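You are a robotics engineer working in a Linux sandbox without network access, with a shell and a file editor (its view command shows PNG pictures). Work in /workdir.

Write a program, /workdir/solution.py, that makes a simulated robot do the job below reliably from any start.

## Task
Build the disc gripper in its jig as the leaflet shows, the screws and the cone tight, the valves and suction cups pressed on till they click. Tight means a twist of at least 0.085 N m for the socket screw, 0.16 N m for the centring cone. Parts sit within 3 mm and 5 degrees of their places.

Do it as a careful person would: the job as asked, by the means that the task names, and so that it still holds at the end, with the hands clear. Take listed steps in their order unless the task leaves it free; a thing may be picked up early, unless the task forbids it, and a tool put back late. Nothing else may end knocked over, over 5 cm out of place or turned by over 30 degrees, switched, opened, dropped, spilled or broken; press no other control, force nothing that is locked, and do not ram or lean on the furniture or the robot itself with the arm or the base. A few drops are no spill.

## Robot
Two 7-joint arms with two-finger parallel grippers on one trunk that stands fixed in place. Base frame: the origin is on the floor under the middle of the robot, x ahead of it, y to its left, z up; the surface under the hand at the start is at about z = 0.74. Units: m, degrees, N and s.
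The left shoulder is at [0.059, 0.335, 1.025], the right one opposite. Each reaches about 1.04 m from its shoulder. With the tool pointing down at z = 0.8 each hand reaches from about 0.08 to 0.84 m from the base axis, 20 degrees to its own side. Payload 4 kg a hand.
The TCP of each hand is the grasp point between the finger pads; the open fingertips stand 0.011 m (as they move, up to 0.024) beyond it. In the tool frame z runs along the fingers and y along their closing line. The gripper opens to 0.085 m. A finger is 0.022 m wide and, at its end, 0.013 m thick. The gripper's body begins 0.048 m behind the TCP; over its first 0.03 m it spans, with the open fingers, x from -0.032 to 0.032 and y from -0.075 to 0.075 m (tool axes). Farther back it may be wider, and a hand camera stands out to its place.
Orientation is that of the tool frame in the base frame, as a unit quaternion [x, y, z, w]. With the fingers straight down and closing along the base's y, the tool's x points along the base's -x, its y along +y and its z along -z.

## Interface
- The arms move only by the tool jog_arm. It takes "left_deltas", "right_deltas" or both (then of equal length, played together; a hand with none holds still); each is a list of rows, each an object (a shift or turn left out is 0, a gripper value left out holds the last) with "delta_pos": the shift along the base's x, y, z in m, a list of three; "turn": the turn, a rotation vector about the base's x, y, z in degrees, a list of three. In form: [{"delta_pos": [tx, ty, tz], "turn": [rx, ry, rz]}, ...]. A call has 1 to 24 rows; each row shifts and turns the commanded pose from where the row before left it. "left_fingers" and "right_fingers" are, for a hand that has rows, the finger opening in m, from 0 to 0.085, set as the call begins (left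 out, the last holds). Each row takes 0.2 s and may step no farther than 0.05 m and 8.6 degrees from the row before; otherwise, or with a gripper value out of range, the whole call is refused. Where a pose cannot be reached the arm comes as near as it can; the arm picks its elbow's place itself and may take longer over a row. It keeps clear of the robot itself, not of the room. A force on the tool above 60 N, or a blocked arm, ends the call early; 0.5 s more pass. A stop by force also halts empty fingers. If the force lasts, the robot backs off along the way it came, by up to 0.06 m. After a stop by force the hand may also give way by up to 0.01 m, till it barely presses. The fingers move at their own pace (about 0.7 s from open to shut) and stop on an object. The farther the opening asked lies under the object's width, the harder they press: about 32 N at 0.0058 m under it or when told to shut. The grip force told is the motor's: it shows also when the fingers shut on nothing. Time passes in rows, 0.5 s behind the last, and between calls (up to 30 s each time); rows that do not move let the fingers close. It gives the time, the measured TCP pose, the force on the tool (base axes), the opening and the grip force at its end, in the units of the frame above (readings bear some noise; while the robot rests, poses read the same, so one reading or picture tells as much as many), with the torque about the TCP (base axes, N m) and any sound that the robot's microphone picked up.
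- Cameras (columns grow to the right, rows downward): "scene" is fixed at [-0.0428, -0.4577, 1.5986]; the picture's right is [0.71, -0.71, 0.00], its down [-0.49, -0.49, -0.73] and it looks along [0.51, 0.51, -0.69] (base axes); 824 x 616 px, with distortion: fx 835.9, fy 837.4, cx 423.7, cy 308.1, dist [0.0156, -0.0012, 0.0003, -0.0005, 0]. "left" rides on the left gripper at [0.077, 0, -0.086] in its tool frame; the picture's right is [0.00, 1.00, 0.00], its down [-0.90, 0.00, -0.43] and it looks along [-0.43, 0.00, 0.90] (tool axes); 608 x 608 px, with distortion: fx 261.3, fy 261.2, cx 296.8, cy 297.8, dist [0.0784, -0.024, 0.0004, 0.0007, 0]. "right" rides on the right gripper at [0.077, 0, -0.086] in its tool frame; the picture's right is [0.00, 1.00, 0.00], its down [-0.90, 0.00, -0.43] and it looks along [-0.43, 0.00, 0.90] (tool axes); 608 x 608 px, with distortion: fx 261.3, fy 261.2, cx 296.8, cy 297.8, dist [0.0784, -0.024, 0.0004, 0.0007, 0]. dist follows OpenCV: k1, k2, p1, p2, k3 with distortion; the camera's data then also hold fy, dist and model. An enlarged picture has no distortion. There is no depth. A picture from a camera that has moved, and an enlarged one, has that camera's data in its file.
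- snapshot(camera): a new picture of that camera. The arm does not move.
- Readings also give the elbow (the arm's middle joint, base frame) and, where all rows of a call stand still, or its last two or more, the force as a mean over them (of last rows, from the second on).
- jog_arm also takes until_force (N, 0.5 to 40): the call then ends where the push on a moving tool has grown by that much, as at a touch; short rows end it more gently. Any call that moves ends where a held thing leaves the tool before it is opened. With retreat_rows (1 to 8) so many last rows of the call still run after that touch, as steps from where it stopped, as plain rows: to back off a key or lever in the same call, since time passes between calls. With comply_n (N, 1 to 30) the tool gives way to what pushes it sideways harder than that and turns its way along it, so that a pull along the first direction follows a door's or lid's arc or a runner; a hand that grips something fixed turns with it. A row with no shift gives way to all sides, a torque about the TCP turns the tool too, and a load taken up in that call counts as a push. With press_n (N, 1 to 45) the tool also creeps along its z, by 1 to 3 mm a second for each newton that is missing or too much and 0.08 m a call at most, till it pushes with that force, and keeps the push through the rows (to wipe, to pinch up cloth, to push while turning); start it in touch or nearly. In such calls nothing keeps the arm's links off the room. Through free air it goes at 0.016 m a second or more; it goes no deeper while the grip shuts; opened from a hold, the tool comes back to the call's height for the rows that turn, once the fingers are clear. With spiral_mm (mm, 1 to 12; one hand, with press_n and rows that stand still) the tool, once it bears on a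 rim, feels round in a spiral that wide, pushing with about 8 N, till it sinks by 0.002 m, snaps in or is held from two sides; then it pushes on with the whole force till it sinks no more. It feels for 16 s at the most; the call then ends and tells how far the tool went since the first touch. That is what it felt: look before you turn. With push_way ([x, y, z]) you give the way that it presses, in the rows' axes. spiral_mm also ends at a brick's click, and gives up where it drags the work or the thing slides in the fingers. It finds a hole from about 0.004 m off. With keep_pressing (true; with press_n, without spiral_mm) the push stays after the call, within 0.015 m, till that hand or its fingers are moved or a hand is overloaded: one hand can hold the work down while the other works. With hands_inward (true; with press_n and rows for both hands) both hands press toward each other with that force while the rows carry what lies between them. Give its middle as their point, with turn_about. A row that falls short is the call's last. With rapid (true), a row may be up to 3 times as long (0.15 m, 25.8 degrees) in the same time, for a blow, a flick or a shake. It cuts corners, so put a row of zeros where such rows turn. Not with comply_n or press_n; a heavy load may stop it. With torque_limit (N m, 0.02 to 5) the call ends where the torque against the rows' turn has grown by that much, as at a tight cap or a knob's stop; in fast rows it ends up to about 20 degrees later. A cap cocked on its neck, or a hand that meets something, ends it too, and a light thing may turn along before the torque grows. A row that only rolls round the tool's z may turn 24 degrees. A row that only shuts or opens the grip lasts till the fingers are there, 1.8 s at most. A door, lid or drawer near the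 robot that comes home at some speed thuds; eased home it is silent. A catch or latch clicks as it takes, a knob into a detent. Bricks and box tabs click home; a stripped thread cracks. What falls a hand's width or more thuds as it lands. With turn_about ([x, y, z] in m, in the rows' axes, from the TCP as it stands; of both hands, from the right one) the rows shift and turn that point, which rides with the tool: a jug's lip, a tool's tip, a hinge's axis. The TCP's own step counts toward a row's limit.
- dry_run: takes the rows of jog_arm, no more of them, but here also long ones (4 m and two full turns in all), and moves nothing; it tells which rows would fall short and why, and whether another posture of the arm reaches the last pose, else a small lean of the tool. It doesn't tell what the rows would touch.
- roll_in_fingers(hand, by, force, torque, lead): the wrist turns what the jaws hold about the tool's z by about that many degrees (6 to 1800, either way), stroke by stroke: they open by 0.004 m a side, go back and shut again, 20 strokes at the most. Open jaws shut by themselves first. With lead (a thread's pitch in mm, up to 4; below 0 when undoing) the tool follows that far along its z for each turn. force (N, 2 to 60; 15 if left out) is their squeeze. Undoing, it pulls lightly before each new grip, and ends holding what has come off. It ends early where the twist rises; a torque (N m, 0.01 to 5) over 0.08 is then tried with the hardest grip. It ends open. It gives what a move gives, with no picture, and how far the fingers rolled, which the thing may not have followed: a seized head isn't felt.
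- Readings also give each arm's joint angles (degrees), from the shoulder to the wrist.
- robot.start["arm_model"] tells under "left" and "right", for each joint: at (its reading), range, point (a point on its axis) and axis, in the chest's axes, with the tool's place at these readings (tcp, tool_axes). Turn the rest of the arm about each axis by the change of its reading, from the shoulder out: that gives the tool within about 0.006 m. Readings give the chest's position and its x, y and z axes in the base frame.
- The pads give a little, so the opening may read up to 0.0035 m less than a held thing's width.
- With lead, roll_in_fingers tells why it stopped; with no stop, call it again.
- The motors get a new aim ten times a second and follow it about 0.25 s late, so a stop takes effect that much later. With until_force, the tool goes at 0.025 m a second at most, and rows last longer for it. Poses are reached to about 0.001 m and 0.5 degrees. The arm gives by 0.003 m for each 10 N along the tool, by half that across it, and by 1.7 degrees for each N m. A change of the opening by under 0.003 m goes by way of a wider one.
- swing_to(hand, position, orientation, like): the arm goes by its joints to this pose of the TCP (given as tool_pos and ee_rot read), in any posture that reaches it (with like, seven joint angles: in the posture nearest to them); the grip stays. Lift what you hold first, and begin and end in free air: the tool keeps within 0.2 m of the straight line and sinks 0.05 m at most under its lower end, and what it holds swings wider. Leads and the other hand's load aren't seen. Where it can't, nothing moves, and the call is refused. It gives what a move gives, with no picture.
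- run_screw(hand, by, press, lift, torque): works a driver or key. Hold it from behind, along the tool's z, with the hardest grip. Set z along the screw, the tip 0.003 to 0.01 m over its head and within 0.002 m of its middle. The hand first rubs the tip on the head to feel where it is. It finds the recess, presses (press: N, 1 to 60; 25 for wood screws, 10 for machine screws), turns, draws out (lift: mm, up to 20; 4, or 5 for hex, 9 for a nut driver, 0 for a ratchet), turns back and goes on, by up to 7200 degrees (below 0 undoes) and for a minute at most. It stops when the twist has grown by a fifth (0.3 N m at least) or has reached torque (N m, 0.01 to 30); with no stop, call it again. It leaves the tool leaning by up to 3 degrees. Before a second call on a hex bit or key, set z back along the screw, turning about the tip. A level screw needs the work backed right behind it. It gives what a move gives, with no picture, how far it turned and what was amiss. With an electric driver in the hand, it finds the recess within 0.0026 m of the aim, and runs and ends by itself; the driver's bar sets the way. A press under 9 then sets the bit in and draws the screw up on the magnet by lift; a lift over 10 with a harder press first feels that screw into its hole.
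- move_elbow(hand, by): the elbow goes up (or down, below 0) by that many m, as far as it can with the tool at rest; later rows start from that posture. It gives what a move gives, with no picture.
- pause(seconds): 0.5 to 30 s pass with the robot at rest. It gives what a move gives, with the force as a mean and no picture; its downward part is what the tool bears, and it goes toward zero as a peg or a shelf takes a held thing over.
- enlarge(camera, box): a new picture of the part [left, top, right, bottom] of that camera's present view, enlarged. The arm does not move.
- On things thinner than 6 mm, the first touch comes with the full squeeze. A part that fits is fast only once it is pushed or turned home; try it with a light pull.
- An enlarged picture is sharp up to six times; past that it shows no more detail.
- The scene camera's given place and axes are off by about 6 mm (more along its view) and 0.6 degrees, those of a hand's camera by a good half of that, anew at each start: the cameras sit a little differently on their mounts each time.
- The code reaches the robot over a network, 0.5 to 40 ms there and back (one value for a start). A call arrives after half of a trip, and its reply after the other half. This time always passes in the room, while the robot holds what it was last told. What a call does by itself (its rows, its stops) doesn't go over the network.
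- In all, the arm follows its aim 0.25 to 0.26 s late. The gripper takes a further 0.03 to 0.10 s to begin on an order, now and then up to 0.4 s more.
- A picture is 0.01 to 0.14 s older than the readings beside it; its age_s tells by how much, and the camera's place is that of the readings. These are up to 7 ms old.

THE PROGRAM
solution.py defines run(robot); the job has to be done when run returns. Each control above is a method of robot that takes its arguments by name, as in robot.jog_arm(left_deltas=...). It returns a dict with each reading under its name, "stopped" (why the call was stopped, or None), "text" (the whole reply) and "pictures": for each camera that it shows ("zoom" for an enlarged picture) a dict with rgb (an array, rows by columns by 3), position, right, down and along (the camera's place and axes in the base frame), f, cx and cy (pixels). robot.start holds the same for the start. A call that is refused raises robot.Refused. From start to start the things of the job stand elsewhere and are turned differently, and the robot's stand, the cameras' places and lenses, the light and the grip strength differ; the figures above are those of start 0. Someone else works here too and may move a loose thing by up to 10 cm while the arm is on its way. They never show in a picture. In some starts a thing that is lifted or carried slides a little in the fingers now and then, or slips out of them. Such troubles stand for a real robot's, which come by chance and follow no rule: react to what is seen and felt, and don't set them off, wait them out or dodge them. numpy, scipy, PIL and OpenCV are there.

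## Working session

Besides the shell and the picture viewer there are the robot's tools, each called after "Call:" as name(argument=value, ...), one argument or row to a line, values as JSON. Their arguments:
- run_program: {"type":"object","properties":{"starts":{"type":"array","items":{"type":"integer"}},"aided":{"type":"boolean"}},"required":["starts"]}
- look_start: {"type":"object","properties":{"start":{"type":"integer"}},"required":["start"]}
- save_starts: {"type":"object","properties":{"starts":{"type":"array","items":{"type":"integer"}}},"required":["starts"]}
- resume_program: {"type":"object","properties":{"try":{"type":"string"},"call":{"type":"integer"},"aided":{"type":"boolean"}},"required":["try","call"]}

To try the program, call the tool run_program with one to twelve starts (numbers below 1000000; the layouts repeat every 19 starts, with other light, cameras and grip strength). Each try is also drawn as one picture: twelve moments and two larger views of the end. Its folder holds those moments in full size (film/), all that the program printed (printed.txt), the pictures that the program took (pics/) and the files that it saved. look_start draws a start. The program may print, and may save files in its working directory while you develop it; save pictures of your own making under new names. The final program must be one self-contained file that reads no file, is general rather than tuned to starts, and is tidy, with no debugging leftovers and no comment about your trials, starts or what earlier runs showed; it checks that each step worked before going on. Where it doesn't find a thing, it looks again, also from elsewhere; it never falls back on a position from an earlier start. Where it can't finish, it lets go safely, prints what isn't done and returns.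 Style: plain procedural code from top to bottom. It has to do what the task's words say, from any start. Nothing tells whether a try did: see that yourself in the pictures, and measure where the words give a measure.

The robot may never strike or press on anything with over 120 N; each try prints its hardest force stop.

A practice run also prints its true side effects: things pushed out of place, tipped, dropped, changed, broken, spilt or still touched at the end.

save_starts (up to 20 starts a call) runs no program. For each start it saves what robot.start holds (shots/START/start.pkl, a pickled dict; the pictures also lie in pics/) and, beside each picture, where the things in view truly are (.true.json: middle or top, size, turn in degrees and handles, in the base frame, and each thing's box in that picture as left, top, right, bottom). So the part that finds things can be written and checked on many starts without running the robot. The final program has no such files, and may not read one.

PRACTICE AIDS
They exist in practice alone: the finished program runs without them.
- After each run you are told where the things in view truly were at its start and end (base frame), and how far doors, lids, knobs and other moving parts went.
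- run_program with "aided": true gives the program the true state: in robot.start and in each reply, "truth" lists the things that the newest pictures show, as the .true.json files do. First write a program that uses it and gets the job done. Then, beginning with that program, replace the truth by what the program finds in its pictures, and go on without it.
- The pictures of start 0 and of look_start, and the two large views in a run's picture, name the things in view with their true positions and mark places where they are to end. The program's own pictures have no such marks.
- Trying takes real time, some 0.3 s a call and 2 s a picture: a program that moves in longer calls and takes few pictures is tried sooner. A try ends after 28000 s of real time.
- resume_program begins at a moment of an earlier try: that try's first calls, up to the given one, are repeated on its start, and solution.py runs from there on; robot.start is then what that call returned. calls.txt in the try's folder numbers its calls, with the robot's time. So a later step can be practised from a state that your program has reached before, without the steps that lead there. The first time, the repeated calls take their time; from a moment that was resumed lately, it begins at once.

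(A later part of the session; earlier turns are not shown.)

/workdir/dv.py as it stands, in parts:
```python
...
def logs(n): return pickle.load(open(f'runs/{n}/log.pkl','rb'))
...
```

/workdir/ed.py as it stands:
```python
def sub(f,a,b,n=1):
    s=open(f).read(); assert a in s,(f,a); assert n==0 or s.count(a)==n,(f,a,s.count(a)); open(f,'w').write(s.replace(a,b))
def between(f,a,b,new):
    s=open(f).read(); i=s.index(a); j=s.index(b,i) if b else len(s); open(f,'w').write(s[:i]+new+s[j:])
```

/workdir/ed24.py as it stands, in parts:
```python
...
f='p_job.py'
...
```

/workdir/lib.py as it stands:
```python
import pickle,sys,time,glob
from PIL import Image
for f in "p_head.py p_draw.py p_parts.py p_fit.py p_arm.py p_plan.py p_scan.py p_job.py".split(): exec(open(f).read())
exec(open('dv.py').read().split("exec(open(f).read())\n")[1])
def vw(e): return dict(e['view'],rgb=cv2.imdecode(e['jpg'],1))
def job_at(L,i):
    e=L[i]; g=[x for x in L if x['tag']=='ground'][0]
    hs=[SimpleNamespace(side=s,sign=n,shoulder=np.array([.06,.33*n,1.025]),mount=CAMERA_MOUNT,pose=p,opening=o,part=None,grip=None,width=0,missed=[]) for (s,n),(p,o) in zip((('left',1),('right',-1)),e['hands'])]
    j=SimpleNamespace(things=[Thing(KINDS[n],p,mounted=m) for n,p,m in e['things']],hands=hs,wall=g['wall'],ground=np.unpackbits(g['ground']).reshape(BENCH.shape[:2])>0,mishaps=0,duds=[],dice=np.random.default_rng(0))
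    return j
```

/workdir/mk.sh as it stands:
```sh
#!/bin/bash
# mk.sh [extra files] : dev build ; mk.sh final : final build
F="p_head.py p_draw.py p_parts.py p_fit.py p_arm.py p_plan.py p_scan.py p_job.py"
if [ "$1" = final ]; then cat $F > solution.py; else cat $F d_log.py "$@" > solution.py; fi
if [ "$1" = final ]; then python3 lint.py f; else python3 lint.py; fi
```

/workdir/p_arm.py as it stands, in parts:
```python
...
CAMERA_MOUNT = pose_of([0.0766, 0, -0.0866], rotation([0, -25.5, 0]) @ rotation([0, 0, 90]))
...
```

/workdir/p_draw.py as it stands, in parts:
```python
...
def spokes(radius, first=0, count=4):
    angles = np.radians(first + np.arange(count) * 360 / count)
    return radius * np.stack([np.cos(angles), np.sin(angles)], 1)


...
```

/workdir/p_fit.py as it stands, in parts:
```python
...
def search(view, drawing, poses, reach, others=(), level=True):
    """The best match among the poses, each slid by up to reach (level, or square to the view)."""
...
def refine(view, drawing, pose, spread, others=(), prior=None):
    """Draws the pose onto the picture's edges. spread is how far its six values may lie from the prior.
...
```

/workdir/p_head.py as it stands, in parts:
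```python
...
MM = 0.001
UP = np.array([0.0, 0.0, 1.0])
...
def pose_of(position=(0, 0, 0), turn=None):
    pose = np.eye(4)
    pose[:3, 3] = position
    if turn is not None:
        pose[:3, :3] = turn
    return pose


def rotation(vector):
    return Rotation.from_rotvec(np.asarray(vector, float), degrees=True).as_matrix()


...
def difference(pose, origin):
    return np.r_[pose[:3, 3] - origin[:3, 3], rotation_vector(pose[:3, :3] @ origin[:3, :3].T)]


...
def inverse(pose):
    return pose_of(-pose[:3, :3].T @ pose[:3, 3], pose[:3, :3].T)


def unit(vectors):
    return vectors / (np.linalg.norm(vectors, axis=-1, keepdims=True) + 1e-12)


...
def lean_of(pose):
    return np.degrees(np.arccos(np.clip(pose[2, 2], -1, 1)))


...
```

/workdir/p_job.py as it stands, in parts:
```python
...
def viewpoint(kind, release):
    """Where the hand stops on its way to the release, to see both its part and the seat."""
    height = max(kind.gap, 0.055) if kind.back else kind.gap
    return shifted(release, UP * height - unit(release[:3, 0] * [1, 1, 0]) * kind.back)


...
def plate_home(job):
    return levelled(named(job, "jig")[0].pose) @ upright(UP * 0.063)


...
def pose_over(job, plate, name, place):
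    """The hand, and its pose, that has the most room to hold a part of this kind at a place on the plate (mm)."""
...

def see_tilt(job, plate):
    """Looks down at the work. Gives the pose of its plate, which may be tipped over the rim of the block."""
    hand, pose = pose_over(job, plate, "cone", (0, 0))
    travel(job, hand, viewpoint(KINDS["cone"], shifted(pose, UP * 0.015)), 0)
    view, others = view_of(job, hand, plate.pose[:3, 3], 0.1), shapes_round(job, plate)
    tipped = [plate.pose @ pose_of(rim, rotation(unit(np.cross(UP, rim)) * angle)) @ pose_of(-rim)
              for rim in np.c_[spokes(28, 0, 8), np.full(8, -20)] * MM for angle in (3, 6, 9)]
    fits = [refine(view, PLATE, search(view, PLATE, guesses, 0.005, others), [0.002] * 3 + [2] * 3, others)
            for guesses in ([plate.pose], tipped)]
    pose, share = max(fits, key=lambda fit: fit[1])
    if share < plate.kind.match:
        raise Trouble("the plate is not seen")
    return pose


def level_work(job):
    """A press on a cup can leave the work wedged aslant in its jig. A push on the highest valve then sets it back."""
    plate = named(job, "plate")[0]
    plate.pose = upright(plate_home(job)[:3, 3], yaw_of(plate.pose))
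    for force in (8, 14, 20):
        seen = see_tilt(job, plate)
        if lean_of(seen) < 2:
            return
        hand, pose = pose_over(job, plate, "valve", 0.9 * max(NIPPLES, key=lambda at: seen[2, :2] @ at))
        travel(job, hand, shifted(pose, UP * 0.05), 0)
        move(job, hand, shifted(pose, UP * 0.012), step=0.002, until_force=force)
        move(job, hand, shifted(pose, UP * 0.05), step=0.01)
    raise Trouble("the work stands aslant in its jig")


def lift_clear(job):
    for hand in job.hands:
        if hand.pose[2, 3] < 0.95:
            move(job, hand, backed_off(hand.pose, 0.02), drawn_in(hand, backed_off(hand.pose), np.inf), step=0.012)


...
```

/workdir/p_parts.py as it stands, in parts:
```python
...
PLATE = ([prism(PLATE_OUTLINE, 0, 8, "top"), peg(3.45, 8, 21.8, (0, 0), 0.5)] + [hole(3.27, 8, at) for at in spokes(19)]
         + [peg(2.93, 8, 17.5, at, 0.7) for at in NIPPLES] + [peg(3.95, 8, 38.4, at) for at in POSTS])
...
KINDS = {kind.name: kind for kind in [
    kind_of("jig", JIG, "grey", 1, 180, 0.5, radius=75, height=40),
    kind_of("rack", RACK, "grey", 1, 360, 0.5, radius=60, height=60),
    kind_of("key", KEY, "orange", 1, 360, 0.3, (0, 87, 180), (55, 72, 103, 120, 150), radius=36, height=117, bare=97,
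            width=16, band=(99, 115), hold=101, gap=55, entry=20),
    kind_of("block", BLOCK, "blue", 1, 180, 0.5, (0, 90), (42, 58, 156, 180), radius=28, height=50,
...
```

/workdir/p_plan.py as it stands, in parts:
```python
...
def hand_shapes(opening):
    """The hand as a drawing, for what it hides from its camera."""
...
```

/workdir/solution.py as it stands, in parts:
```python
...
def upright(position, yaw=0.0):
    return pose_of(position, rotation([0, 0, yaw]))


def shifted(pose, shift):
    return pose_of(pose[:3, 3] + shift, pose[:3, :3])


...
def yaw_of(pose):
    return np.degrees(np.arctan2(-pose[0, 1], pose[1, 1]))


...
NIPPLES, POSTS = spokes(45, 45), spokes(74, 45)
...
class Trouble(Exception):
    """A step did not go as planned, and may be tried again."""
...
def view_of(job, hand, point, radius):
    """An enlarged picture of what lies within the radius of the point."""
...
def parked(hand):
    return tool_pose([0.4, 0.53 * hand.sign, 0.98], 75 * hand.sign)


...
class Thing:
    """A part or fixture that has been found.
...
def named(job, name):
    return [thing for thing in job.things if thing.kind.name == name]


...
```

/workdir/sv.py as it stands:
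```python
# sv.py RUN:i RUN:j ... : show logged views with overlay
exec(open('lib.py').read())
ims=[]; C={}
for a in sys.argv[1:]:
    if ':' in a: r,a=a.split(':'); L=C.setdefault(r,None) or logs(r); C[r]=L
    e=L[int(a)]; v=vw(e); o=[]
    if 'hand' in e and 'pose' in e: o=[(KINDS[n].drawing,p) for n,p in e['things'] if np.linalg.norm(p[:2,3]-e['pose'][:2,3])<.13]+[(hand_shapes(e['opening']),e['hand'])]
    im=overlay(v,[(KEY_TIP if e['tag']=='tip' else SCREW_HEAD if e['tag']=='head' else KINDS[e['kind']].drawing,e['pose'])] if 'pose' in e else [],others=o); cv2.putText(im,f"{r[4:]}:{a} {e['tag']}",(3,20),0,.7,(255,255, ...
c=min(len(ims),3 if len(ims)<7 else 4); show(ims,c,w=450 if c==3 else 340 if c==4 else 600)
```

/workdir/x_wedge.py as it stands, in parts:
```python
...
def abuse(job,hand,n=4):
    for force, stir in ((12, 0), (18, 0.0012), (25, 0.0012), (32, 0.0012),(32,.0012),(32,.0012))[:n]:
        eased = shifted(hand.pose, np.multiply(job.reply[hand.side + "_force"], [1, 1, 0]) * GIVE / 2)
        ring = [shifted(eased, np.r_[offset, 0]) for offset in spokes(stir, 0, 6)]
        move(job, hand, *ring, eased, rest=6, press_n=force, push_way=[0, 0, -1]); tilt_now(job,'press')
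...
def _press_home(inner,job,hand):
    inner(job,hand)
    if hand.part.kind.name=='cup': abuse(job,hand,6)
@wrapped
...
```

```bash
cd /workdir; cat > tt.py <<'E'
exec(open('lib.py').read())
import multiprocessing as mp
def tipped(home,way,angle):
    rim=np.r_[way,-20]*MM
    return home @ pose_of(rim, rotation(unit(np.cross(UP, rim)) * angle)) @ pose_of(-rim)
def find(view,home,others,mode):
    sp=[0.002]*3+[2]*3
    if mode==0:
        groups=[[home]]+[[tipped(home,w,a) for w in spokes(28,0,16)] for a in (4,6.5,9,11.5,14)]
        fits=[refine(view,PLATE,search(view,PLATE,g,0.004,others),sp,others) for g in groups]
        p,s=max(fits,key=lambda f:f[1])
        return refine(view,PLATE,p,sp,others)
    if mode==1:
        groups=[[home]]+[[tipped(home,w,a) for w in spokes(28,0,24)] for a in range(4,17,2)]
        fits=[refine(view,PLATE,search(view,PLATE,g,0.004,others),sp,others) for g in groups]
        p,s=max(fits,key=lambda f:f[1])
        return refine(view,PLATE,p,sp,others)
def one(a):
    r,i,e,mode=a; v=vw(e); home=e['guess']; t0=time.process_time()
    others=[(KINDS[n].drawing,p) for n,p in e['things'] if n!='plate' and np.linalg.norm(p[:2,3]-home[:2,3])<.13]
    others+=[(hand_shapes(0),v['pose']@inverse(CAMERA_MOUNT))]
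    p,s=find(v,home,others,mode)
    return f"{r[-3:]}:{i} {np.round(difference(p,home)*[1e3,1e3,1e3,1,1,1],1)} lean {lean_of(p):.1f} share {s:.2f} t {time.process_time()-t0:.1f}"
if __name__=='__main__':
    mode=int(sys.argv[1]); A=[]
    for r in ['044_start117','044_start118','043_start112','043_start111']:
        E=[(i,e) for i,e in enumerate(logs(r)) if e['tag']=='tilt']
        A+=[(r,i,e,mode) for i,e in (E[::2] if '117' in r else E[:6] if '043' in r else E)]
    with mp.Pool(2) as P: print('\n'.join(P.map(one,A)))
E
time python3 tt.py 0; python3 sv.py 044_start117:174 188 193 044_start118:150 151 152 2>&1 | tail -3
```

```text
Still running in the background as job /tmp/bash_jobs.1000/0f21f6475da8 (pid 6140).
```

View /tmp/a.png

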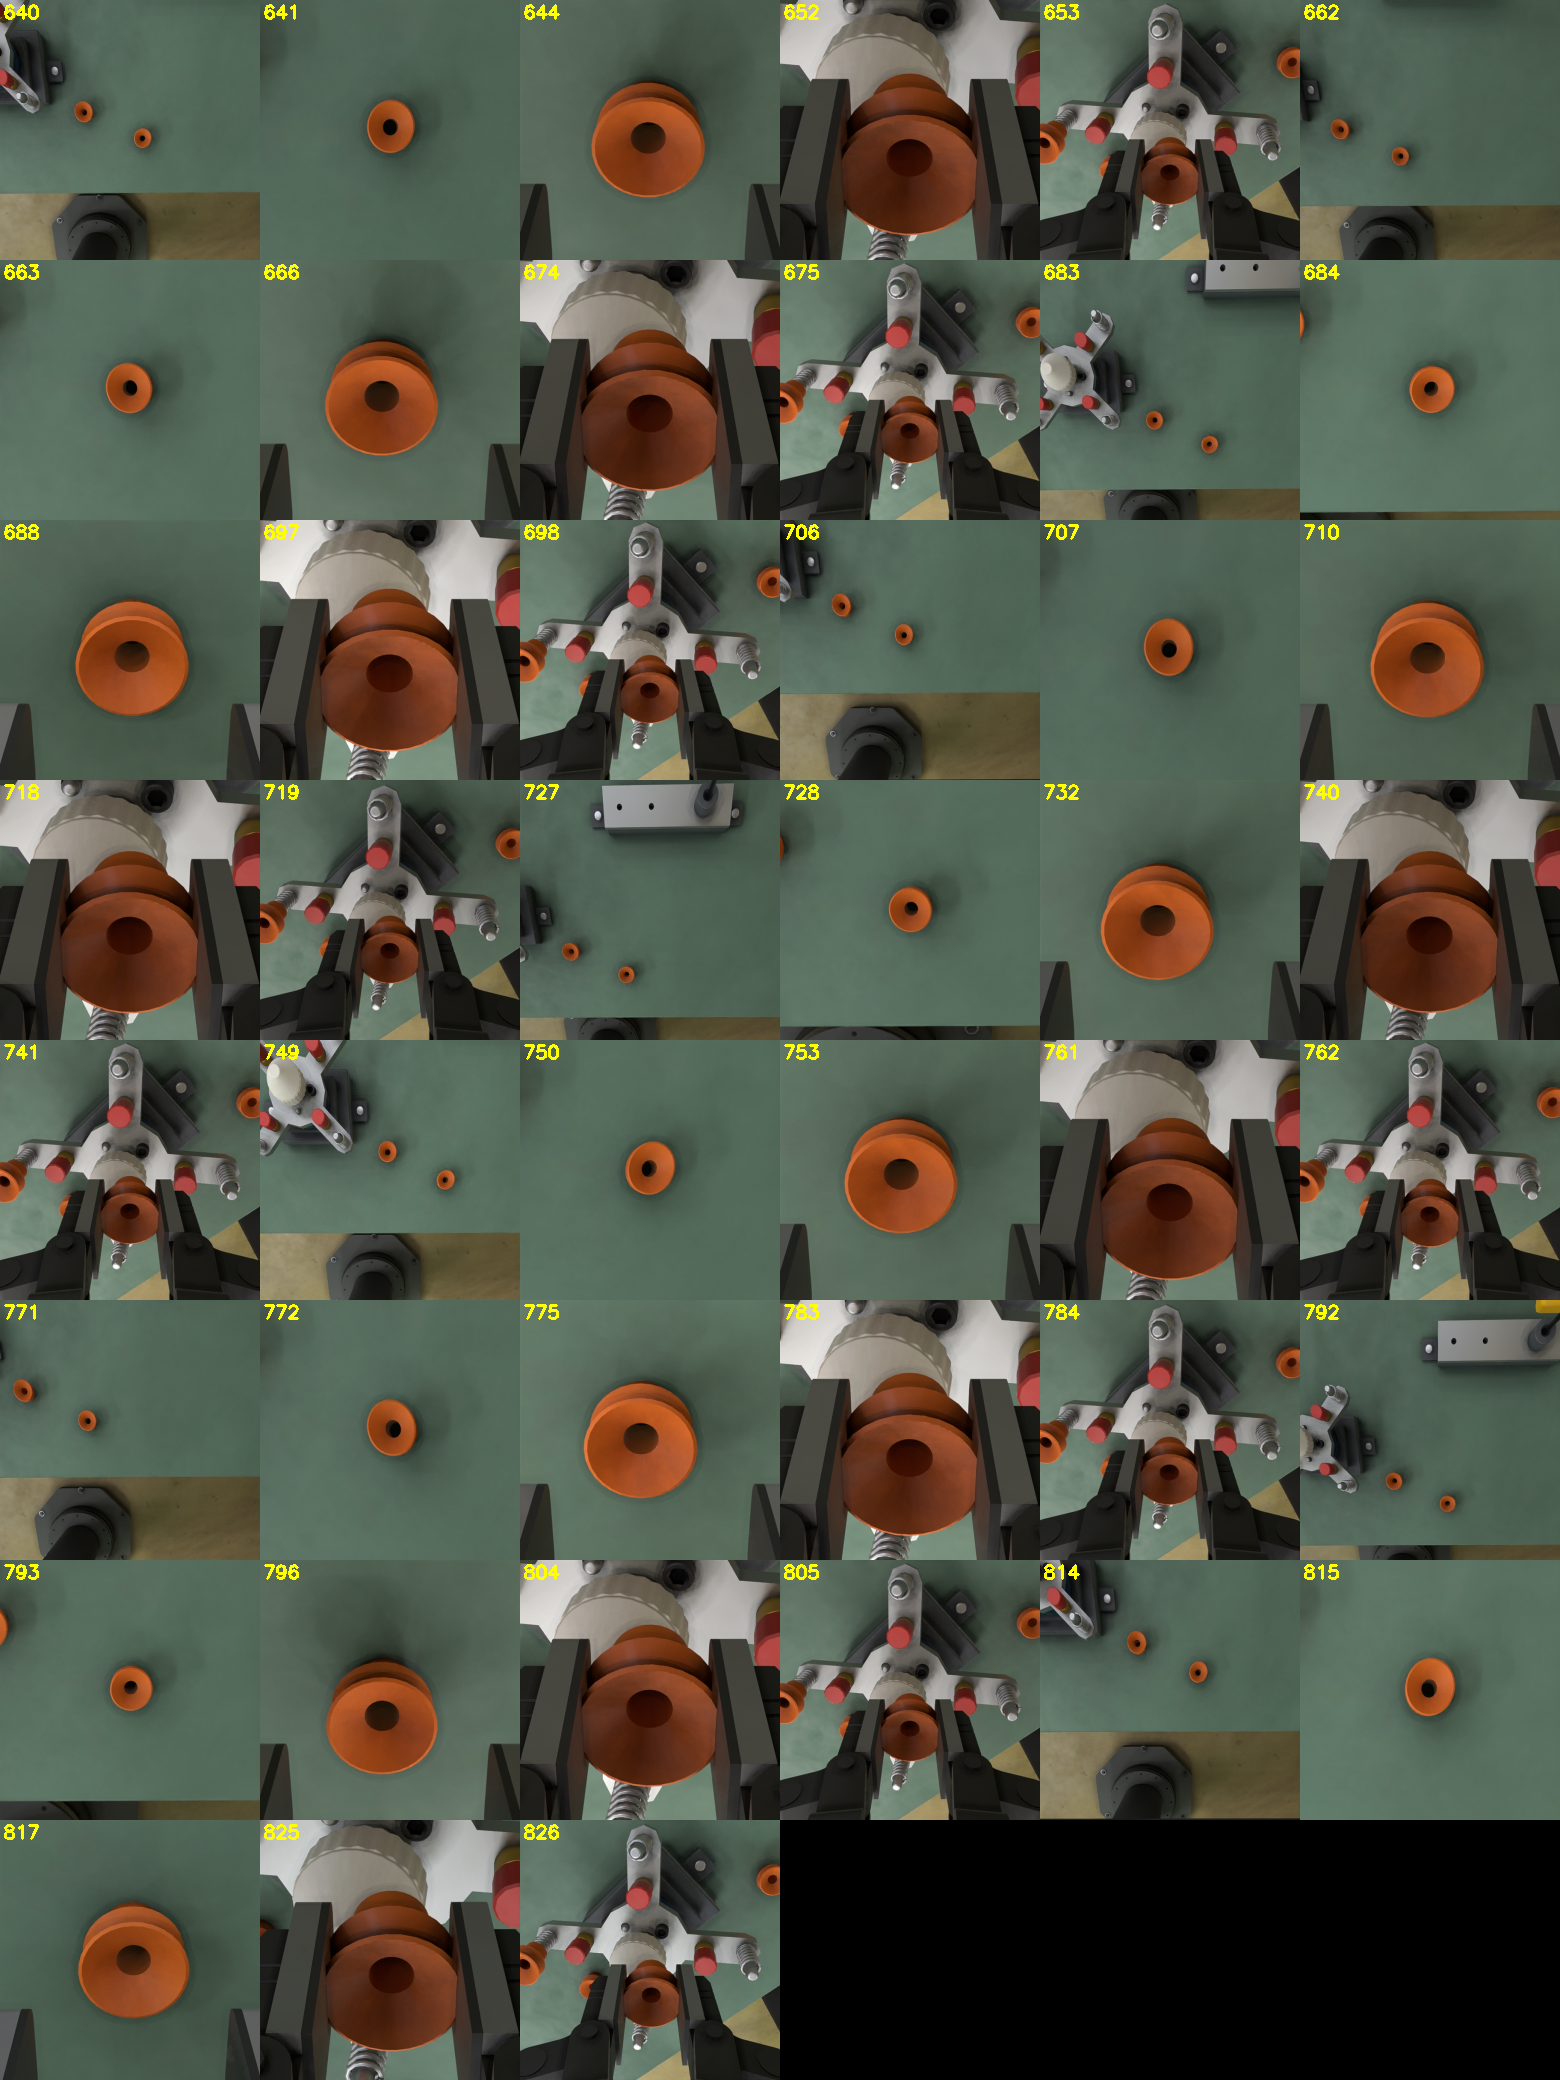

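```bash
kill -- -$(cat /tmp/bash_jobs.1000/0f21f6475da8/pid); cd /workdir; sed -i "s/    with mp.Pool(2) as P: print('\\\\n'.join(P.map(one,A)))/    for a in A: print(one(a),flush=True)/" tt.py; tail -2 tt.py; time timeout 200 python3 tt.py 0
```

```text
        A+=[(r,i,e,mode) for i,e in (E[::2] if '117' in r else E[:6] if '043' in r else E)]
    for a in A: print(one(a),flush=True)
117:174 [ 6.9 -6.6  7.6 10.8  6.6  0.3] lean 12.7 share 0.53 t 38.5
117:176 [ 4.5 -8.4  7.1 11.1  6.4  0.3] lean 12.8 share 0.57 t 38.3
117:178 [ 3.4 -7.2  6.6 11.   6.5  0.2] lean 12.8 share 0.58 t 33.4
117:180 [ 4.7 -6.5  6.6 10.8  6.4  0.2] lean 12.6 share 0.64 t 29.3
117:182 [ 4.5 -7.9  9.  10.9  6.6  0.5] lean 12.8 share 0.54 t 32.2
bash: kill: (-6140) - No such process

real	3m20.014s
user	3m15.009s
sys	0m4.292s
```

```bash
cat /tmp/bash_jobs.1000/0f21f6475da8/stdout; cd /workdir; sed -n 1,116p p_fit.py
```

```text
117:174 [ 6.9 -6.6  7.6 10.8  6.6  0.3] lean 12.7 share 0.53 t 41.3
117:176 [ 4.5 -8.4  7.1 11.1  6.4  0.3] lean 12.8 share 0.57 t 43.1
117:178 [ 3.4 -7.2  6.6 11.   6.5  0.2] lean 12.8 share 0.58 t 42.9
117:180 [ 4.7 -6.5  6.6 10.8  6.4  0.2] lean 12.6 share 0.64 t 39.6
117:182 [ 4.5 -7.9  9.  10.9  6.6  0.5] lean 12.8 share 0.54 t 40.7
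117:184 [ 4.8 -7.7  9.2 11.   6.3  0.3] lean 12.7 share 0.55 t 43.3
117:186 [ 5.2 -7.1  8.2 11.2  6.5  0.4] lean 13.0 share 0.55 t 43.4
117:188 [ 3.9 -7.4  6.8 11.   6.4  0.4] lean 12.8 share 0.61 t 39.1
117:190 [ 3.7 -6.1  7.2 11.1  6.4  0.5] lean 12.8 share 0.59 t 43.0
117:192 [ 3.5 -7.4  7.4 10.7  6.4  0.4] lean 12.4 share 0.57 t 43.2
118:144 [-2.4  3.1  5.3 -6.4 -5.2 -0. ] lean 8.2 share 0.71 t 42.0
118:145 [ 0.7  0.9  1.2 -0.3  0.1 -0.1] lean 0.3 share 0.81 t 42.5
118:150 [ 3.6  4.9  8.2 -8.6  6.  -0.2] lean 10.5 share 0.68 t 42.9
118:151 [ 4.7  4.3  8.1 -8.6  6.  -0.3] lean 10.5 share 0.66 t 43.0
118:152 [ 0.1  0.7  0.4 -0.2 -0.   0. ] lean 0.2 share 0.81 t 43.2
118:157 [ 1.1  0.8  0.7 -0.5  0.4 -0.3] lean 0.6 share 0.80 t 41.6
118:162 [ 0.4  0.2  0.4 -0.9  0.4 -1.2] lean 1.0 share 0.77 t 44.4
112:155 [ 3.  -2.2  6.3  6.6  5.5  0.2] lean 8.6 share 0.71 t 42.7
112:156 [ 0.9  2.5  1.4 -0.2 -0.  -0. ] lean 0.2 share 0.87 t 42.3
112:165 [ 2.2  3.2  5.5 -6.7  4.6 -0.4] lean 8.1 share 0.70 t 42.3
112:166 [-0.2  1.   0.4 -0.4  0.  -0. ] lean 0.4 share 0.92 t 42.1
112:167 [-0.8  0.4  1.  -0.6 -0.1 -0.4] lean 0.6 share 0.89 t 42.1
112:168 [-0.6  1.7  0.4 -0.2 -0.  -0.5] lean 0.2 share 0.93 t 42.2
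111:106 [-0.3 -0.1 -1.2 -0.3 -0.1 -0.1] lean 0.3 share 0.96 t 38.7
111:143 [ 1.2 -2.5  4.3  6.3  6.  -0.3] lean 8.7 share 0.61 t 38.4
111:144 [-1.   1.   0.1 -0.1  0.2 -0.5] lean 0.2 share 0.89 t 36.0
111:145 [-1.2  0.6 -0.  -0.4  0.3 -0.3] lean 0.5 share 0.89 t 38.8
111:146 [-0.2  0.4  0.1 -0.4 -0.1 -0.2] lean 0.4 share 0.89 t 40.5
111:147 [-0.2  0.6  0.3 -0.3 -0.  -0.6] lean 0.3 share 0.88 t 41.2

# ---------------------------------------------------------------- fitting a drawing to a picture

def hidden_by(drawing, points, eye):
    """Which points (mm, in the drawing's frame) its solids hide from the eye."""
    steps = np.r_[np.arange(0.6, 14, 0.6), np.arange(14, 60, 1.5), np.arange(60, 280, 5)]
    probes = points[:, None] + unit(eye - points)[:, None] * steps[:, None]
    hidden = np.zeros(len(points), bool)
    for shape in drawing:
        if "stencil" not in shape:
            continue
        if "profile" in shape:
            flat = np.stack([np.linalg.norm(probes[..., :2] - shape["at"], axis=-1), probes[..., 2]], -1)
            level = True
        else:
            flat = probes[..., :2]
            level = (probes[..., 2] > shape["bottom"] + 0.15) & (probes[..., 2] < shape["top"] - 0.15)
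        mask, low, cell = shape["stencil"]
        index = np.clip(np.round((flat - low) / cell).astype(int), 0, np.array(mask.shape[::-1]) - 1)
        hidden |= (mask[index[..., 1], index[..., 0]] & level).any(1)
    return hidden


def edges_of(drawing, eye, spacing):
    """Points and directions (mm) along the drawing's creases and along its outlines as seen from the eye."""
    points, ways, lines = [], [], []
    for shape in drawing:
        lines += shape.get("lines", [])
        for radius, z in shape.get("rings", []):
            around = spokes(1.0, 3, max(16, int(2 * np.pi * radius / spacing)))
            points.append(np.c_[shape["at"] + radius * around, np.full(len(around), z)])
            ways.append(np.c_[-around[:, 1], around[:, 0], np.zeros(len(around))])
        if "profile" in shape:
            toward = eye[:2] - shape["at"]
            for (r0, z0), (r1, z1) in zip(shape["profile"][:-1], shape["profile"][1:]):
                if z1 - z0 < 1.5:
                    continue
                grazing = (r0 + (r1 - r0) / (z1 - z0) * (eye[2] - z0)) / (np.linalg.norm(toward) + 1e-9)
                for side in (-1, 1) if abs(grazing) < 1 else ():
                    angle = np.arctan2(toward[1], toward[0]) + side * np.arccos(grazing)
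                    out = np.array([np.cos(angle), np.sin(angle)])
                    lines.append((np.r_[shape["at"] + r0 * out, z0], np.r_[shape["at"] + r1 * out, z1]))
        if "hull" in shape:
            rays = unit(shape["hull"] - eye)
            flat = rays @ np.linalg.svd(rays.mean(0, keepdims=True))[2].T
            rim = shape["hull"][cv2.convexHull(np.float32(flat[:, 1:] / flat[:, :1]), returnPoints=False).ravel()]
            lines += zip(rim, np.roll(rim, 1, 0))
        if "corners" in shape:
            for a, b in zip(shape["corners"], np.roll(shape["corners"], 1, 0)):
                for level in ("top", "bottom"):
                    if level in shape["edges"]:
                        lines.append((np.r_[a, shape[level]], np.r_[b, shape[level]]))
                if "sides" in shape["edges"]:
                    lines.append((np.r_[a, shape["bottom"]], np.r_[a, shape["top"]]))
    for a, b in lines:
        count = max(1, int(np.linalg.norm(b - a) / spacing))
        points.append(a + np.outer((np.arange(count) + 0.5) / count, b - a))
        ways.append(np.tile(unit(b - a), (count, 1)))
    return np.vstack(points), np.vstack(ways)


def project(view, points):
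    local = transform(inverse(view["pose"]), points)
    return view["f"] * local[..., :2] / np.maximum(local[..., 2:], 1e-3) + view["centre"]


def ray_to_height(view, pixels, z):
    flat = (np.asarray(pixels, float) - view["centre"]) / view["f"]
    rays = np.concatenate([flat, np.ones_like(flat[..., :1])], -1) @ view["pose"][:3, :3].T
    return view["pose"][:3, 3] + rays * (z - view["pose"][2, 3]) / np.minimum(rays[..., 2:], -1e-3)


def in_picture(view, pixels, border=3):
    return ((pixels > border) & (pixels < np.array(view["rgb"].shape[1::-1]) - 1 - border)).all(-1)


def log_brightness(view, points):
    pixels = project(view, points).astype(np.float32)
    return np.log(cv2.remap(view["rgb"], pixels[..., 0], pixels[..., 1], cv2.INTER_LINEAR).mean(2) + 8)


def seen_edges(view, drawing, pose, others, spacing):
    """The drawing's edge points and directions (m, own frame) that should show in the view."""
    eye = view["pose"][:3, 3]
    local_eye = transform(inverse(pose), eye) / MM
    points, ways = edges_of(drawing, local_eye, spacing)
    placed = transform(pose, points * MM)
    keep = in_picture(view, project(view, placed))
    keep[keep] = ~hidden_by(drawing, points[keep], local_eye)
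    for other, other_pose in others:
        back = inverse(other_pose)
        keep[keep] = ~hidden_by(other, transform(back, placed[keep]) / MM, transform(back, eye) / MM)
    return points[keep] * MM, ways[keep]


def pixels_and_normals(view, pose, points, ways):
    pixels = project(view, transform(pose, points))
    along = unit(project(view, transform(pose, points + 0.1 * MM * ways)) - pixels)
    return pixels, np.stack([-along[:, 1], along[:, 0]], 1)


def slopes_of(rgb, blur):
    """Colour gradients across and down the picture, relative to the brightness nearby."""
    smooth = cv2.GaussianBlur(rgb.astype(np.float32), (0, 0), blur)
    level = cv2.GaussianBlur(smooth.mean(2), (0, 0), 8 * blur)[..., None] + 20
    return [cv2.Sobel(smooth, cv2.CV_32F, *order) * (blur / 8) / level for order in ((1, 0), (0, 1))]


def edge_maps(view, shrink):
    """For twelve directions, how much each place of the shrunk picture looks like an edge across it."""
    small = cv2.resize(view["rgb"], None, fx=1 / shrink, fy=1 / shrink, interpolation=cv2.INTER_AREA)
    across, down = slopes_of(small, 0.9)
    strengths = [np.linalg.norm(across * np.cos(a) + down * np.sin(a), axis=2) for a in np.arange(12) * np.pi / 12]
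    strengths = np.array([s / (s + 0.04) for s in strengths])
    return strengths - np.roll(strengths, 6, 0)
```

View /tmp/a.png

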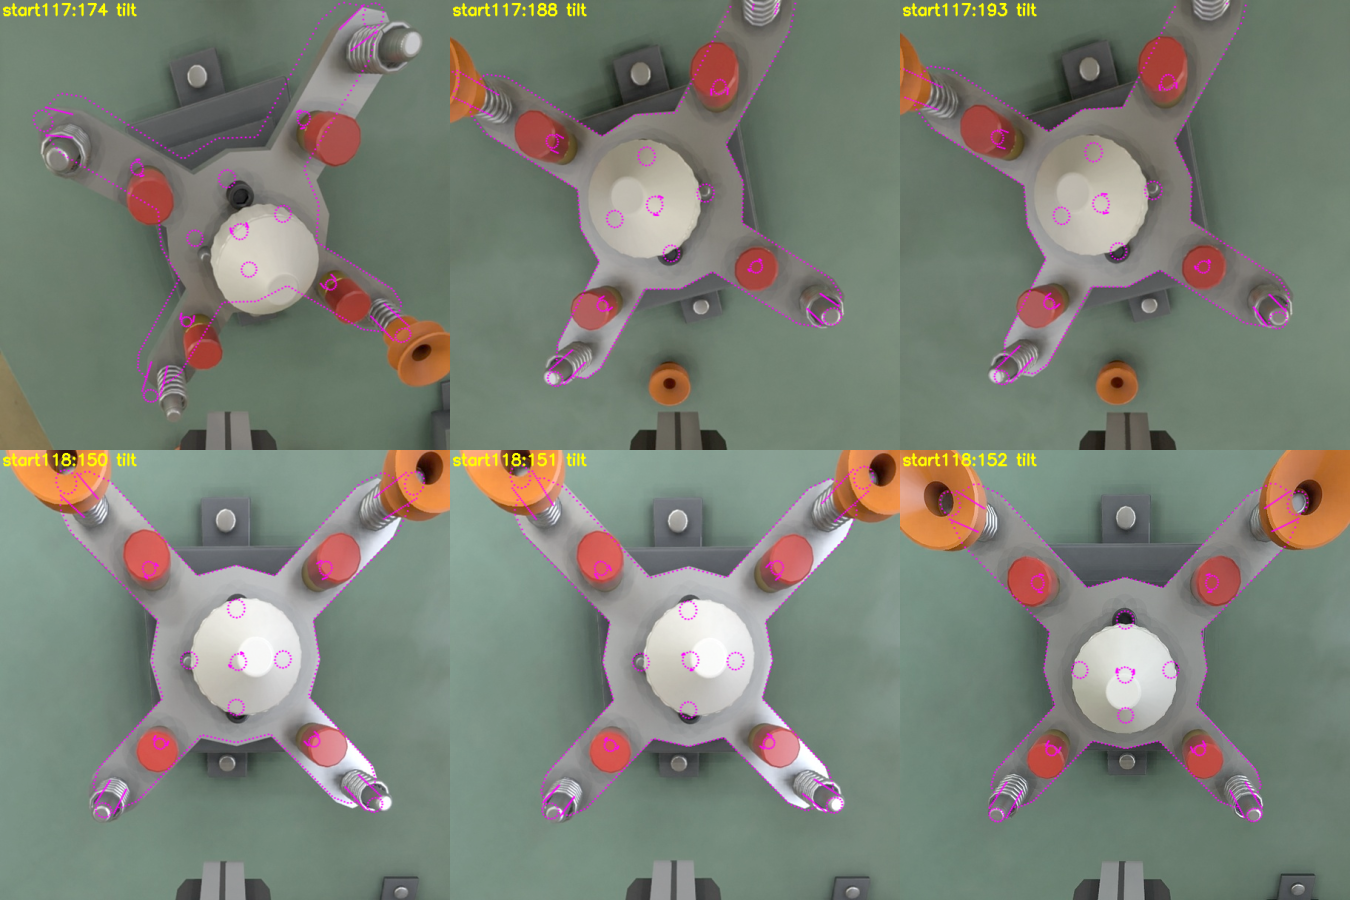

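```bash
cd /workdir; python3 - <<'E'
s=open('tt.py').read()
s=s.replace("    if mode==1:","""    if mode==2:
        D=PLATE[:1]
        groups=[[home]]+[[tipped(home,w,a) for w in spokes(28,0,16)] for a in (4,6.5,9,11.5,14)]
        fits=[refine(view,D,search(view,D,g,0.004),sp) for g in groups]
        print([round(float(f[1]),2) for f in fits],end=' ')
        return max(fits,key=lambda f:f[1])
    if mode==1:""")
open('tt.py','w').write(s)
E
time timeout 280 python3 tt.py 2
```

```text
[0.25, 0.3, 0.33, 0.33, 0.43, 0.6] 117:174 [ 7.2 -6.4  7.  10.3  7.5  0.1] lean 12.8 share 0.60 t 3.0
[0.22, 0.26, 0.37, 0.42, 0.71, 0.71] 117:176 [ 4.5 -8.4  7.3 11.3  6.7  0.3] lean 13.1 share 0.71 t 2.9
[0.23, 0.38, 0.41, 0.69, 0.69, 0.68] 117:178 [ 3.5 -7.2  6.5 11.   6.5  0.2] lean 12.8 share 0.69 t 2.8
[0.35, 0.41, 0.76, 0.82, 0.82, 0.82] 117:180 [ 4.7 -6.5  6.4 10.8  6.3  0.2] lean 12.5 share 0.82 t 2.9
[0.24, 0.24, 0.41, 0.44, 0.69, 0.69] 117:182 [ 4.5 -7.9  8.9 11.   6.7  0.5] lean 12.9 share 0.69 t 2.9
[0.25, 0.25, 0.4, 0.43, 0.67, 0.68] 117:184 [ 4.8 -7.6  9.2 11.2  6.5  0.3] lean 12.9 share 0.68 t 2.8
[0.24, 0.27, 0.36, 0.34, 0.69, 0.7] 117:186 [ 5.2 -7.1  8.2 11.4  6.8  0.4] lean 13.3 share 0.70 t 2.9
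[0.37, 0.38, 0.59, 0.81, 0.82, 0.81] 117:188 [ 3.9 -7.4  6.8 11.1  6.5  0.4] lean 12.9 share 0.82 t 2.9
[0.24, 0.33, 0.36, 0.69, 0.7, 0.7] 117:190 [ 3.7 -6.1  7.2 11.2  6.6  0.5] lean 13.0 share 0.70 t 3.0
[0.24, 0.38, 0.46, 0.5, 0.7, 0.7] 117:192 [ 3.5 -7.4  7.6 10.8  6.6  0.4] lean 12.7 share 0.70 t 3.0
[0.65, 0.86, 0.85, 0.86, 0.87, 0.83] 118:144 [-2.4  3.1  5.4 -7.  -4.9 -0. ] lean 8.5 share 0.87 t 3.0
[0.75, 0.72, 0.71, 0.53, 0.53, 0.53] 118:145 [ 0.7  1.   1.4 -0.6  0.4 -0.2] lean 0.7 share 0.75 t 3.0
[0.35, 0.69, 0.85, 0.85, 0.85, 0.85] 118:150 [ 3.6  4.9  8.2 -9.   5.9 -0.2] lean 10.8 share 0.85 t 2.7
[0.37, 0.78, 0.87, 0.86, 0.86, 0.86] 118:151 [ 4.7  4.3  8.1 -8.6  5.8 -0.3] lean 10.4 share 0.87 t 2.8
[0.74, 0.77, 0.67, 0.54, 0.56, 0.33] 118:152 [ 0.1  0.8  0.7 -0.7  1.3 -0.1] lean 1.5 share 0.77 t 3.0
[0.71, 0.69, 0.64, 0.52, 0.36, 0.47] 118:157 [ 1.1  0.7  0.7 -0.7  0.2 -0.3] lean 0.7 share 0.71 t 3.0
[0.66, 0.65, 0.62, 0.48, 0.49, 0.39] 118:162 [ 0.3  0.1  0.3 -0.2  0.  -1.1] lean 0.2 share 0.66 t 3.0
[0.42, 0.82, 0.83, 0.83, 0.83, 0.82] 112:155 [ 3.  -2.2  6.3  7.   5.5  0.2] lean 8.9 share 0.83 t 3.0
[0.84, 0.84, 0.84, 0.59, 0.55, 0.57] 112:156 [ 0.9  2.5  1.5 -0.5 -0.3 -0. ] lean 0.6 share 0.84 t 3.0
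[0.54, 0.84, 0.84, 0.84, 0.84, 0.85] 112:165 [ 2.1  3.2  5.6 -7.3  4.8 -0.4] lean 8.7 share 0.85 t 2.9
[0.81, 0.8, 0.78, 0.57, 0.53, 0.5] 112:166 [-0.2  1.   0.4 -0.5  0.1 -0. ] lean 0.5 share 0.81 t 3.0
[0.78, 0.78, 0.76, 0.54, 0.44, 0.54] 112:167 [-0.8  0.4  1.1 -0.6 -0.7 -0.4] lean 0.9 share 0.78 t 2.9
[0.81, 0.8, 0.78, 0.51, 0.47, 0.41] 112:168 [-0.6  1.7  0.4 -0.3  0.2 -0.5] lean 0.3 share 0.81 t 2.9
[0.92, 0.92, 0.92, 0.62, 0.48, 0.32] 111:106 [-0.3 -0.1 -1.1 -0.2 -0.1 -0.1] lean 0.2 share 0.92 t 2.9
[0.48, 0.72, 0.71, 0.69, 0.69, 0.68] 111:143 [ 1.3 -2.6  3.6  5.7  5.4 -0.3] lean 7.9 share 0.72 t 2.9
[0.78, 0.79, 0.79, 0.55, 0.53, 0.49] 111:144 [-0.9  1.  -0.  -0.5 -0.6 -0.5] lean 0.8 share 0.79 t 2.9
[0.79, 0.78, 0.78, 0.51, 0.47, 0.52] 111:145 [-1.2  0.7 -0.  -0.3  0.2 -0.3] lean 0.4 share 0.79 t 2.9
[0.78, 0.77, 0.76, 0.5, 0.49, 0.56] 111:146 [-0.2  0.4  0.2 -0.3  0.1 -0.2] lean 0.3 share 0.78 t 2.9
[0.78, 0.77, 0.77, 0.48, 0.53, 0.53] 111:147 [-0.2  0.5  0.2 -0.4  0.1 -0.6] lean 0.4 share 0.78 t 2.9
real	1m25.672s
user	1m12.931s
sys	0m12.917s
```

```bash
cd /workdir; cat > ed25.py <<'E'
exec(open('ed.py').read())
f='p_job.py'
s=open(f).read()
a=s.index('def see_tilt('); b=s.index('def lift_clear(')
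s=s[:a]+'''def see_tilt(job, plate):
    """Looks down at the work. Gives the pose of its plate, which may be tipped over the rim of the block."""
    hand, pose = pose_over(job, plate, "cone", (0, 0))
    travel(job, hand, viewpoint(KINDS["cone"], shifted(pose, UP * 0.015)), 0)
    view, outline = view_of(job, hand, plate.pose[:3, 3], 0.1), PLATE[:1]
    rims = np.c_[spokes(28, 0, 16), np.full(16, -20)] * MM
    tipped = [[plate.pose @ pose_of(rim, rotation(unit(np.cross(UP, rim)) * angle)) @ pose_of(-rim) for rim in rims]
              for angle in range(4, 17, 3)]
    pose, share = max((refine(view, outline, search(view, outline, guesses, 0.004), [0.002] * 3 + [2] * 3)
                       for guesses in [[plate.pose]] + tipped), key=lambda fit: fit[1])
    if share < plate.kind.match:
        raise Trouble("the plate is not seen")
    return pose


def level_work(job):
    """A press on a cup can leave the work wedged aslant in its jig. A push on the highest valve then sets it back."""
    plate = named(job, "plate")[0]
    plate.pose = upright(plate_home(job)[:3, 3], yaw_of(plate.pose))
    lift_clear(job)
    for force in (8, 14, 20):
        seen = see_tilt(job, plate)
        if lean_of(seen) < 3:
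            return
        hand, pose = pose_over(job, plate, "valve", 0.9 * max(NIPPLES, key=lambda at: seen[2, :2] @ at))
        travel(job, hand, shifted(pose, UP * 0.08), 0)
        move(job, hand, shifted(pose, UP * 0.012), step=0.003, until_force=force)
        move(job, hand, shifted(pose, UP * 0.08), step=0.015)
    raise Trouble("the work stands aslant in its jig")


'''+s[b:]
open(f,'w').write(s)
E
python3 ed25.py; python3 - <<'E'
s=open('/workdir/x_wedge.py').read()
s=s.replace("    if hand.part.kind.name=='cup': abuse(job,hand,6)","    if hand.part.kind.name=='cup' and job.dice.random()<.5: abuse(job,hand,6)")
open('/workdir/x_wedge.py','w').write(s)
E
./mk.sh final | tail -3; ./mk.sh x_wedge.py | tail -1; grep -n "abuse" solution.py
cat > t_lv.py <<'E'
exec(open('lib.py').read())
for r,i in (('044_start117',174),('044_start118',150),('044_start118',152),('044_start118',162)):
    e=logs(r)[i]; v=vw(e); plate=Thing(KINDS['plate'],e['guess'])
    hs=[SimpleNamespace(side=s,sign=n,shoulder=np.array([.06,.33*n,1.025]),mount=CAMERA_MOUNT,pose=np.eye(4),opening=0,part=None,grip=None,width=0,missed=[]) for s,n in(('left',1),('right',-1))]
    for h in hs: h.pose=parked(h)
    job=SimpleNamespace(things=[Thing(KINDS[n],p,mounted=True) for n,p in e['things']],hands=hs,wall=np.zeros((0,3)),mishaps=0,dice=np.random.default_rng(0))
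    LOGM=[]
    travel=lambda job,h,p,f=None:LOGM.append(('travel',h.side,(p[:3,3]*1e3).round().tolist())); view_of=lambda *a:v
    move=lambda job,h,p,**k:LOGM.append(('move',(p[:3,3]*1e3).round().tolist(),k))
    try: level_work(job); print(r,i,'level')
    except Trouble as t: print(r,i,t)
    print(LOGM[:4])
E
python3 t_lv.py
```

```text
unused: []
long: [] lines 2151
build ok
build ok
2268:def abuse(job,hand,n=4):
2276:    if hand.part.kind.name=='cup' and job.dice.random()<.5: abuse(job,hand,6)
2286:        abuse(job,hand,n); set_fingers(job,hand,.036); move(job,hand,shifted(hand.pose,UP*.06),step=.015); tilt_now(job,'after')
044_start117 174 the work stands aslant in its jig
[('travel', 'left', [554.0, -126.0, 917.0]), ('travel', 'left', [539.0, -49.0, 920.0]), ('move', [539.0, -49.0, 852.0], {'step': 0.003, 'until_force': 8}), ('move', [539.0, -49.0, 920.0], {'step': 0.015})]
044_start118 150 the work stands aslant in its jig
[('travel', 'left', [518.0, 21.0, 917.0]), ('travel', 'left', [489.0, 42.0, 920.0]), ('move', [489.0, 42.0, 852.0], {'step': 0.003, 'until_force': 8}), ('move', [489.0, 42.0, 920.0], {'step': 0.015})]
044_start118 152 level
[('travel', 'left', [518.0, 21.0, 917.0])]
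044_start118 162 level
[('travel', 'left', [518.0, 21.0, 917.0])]
```

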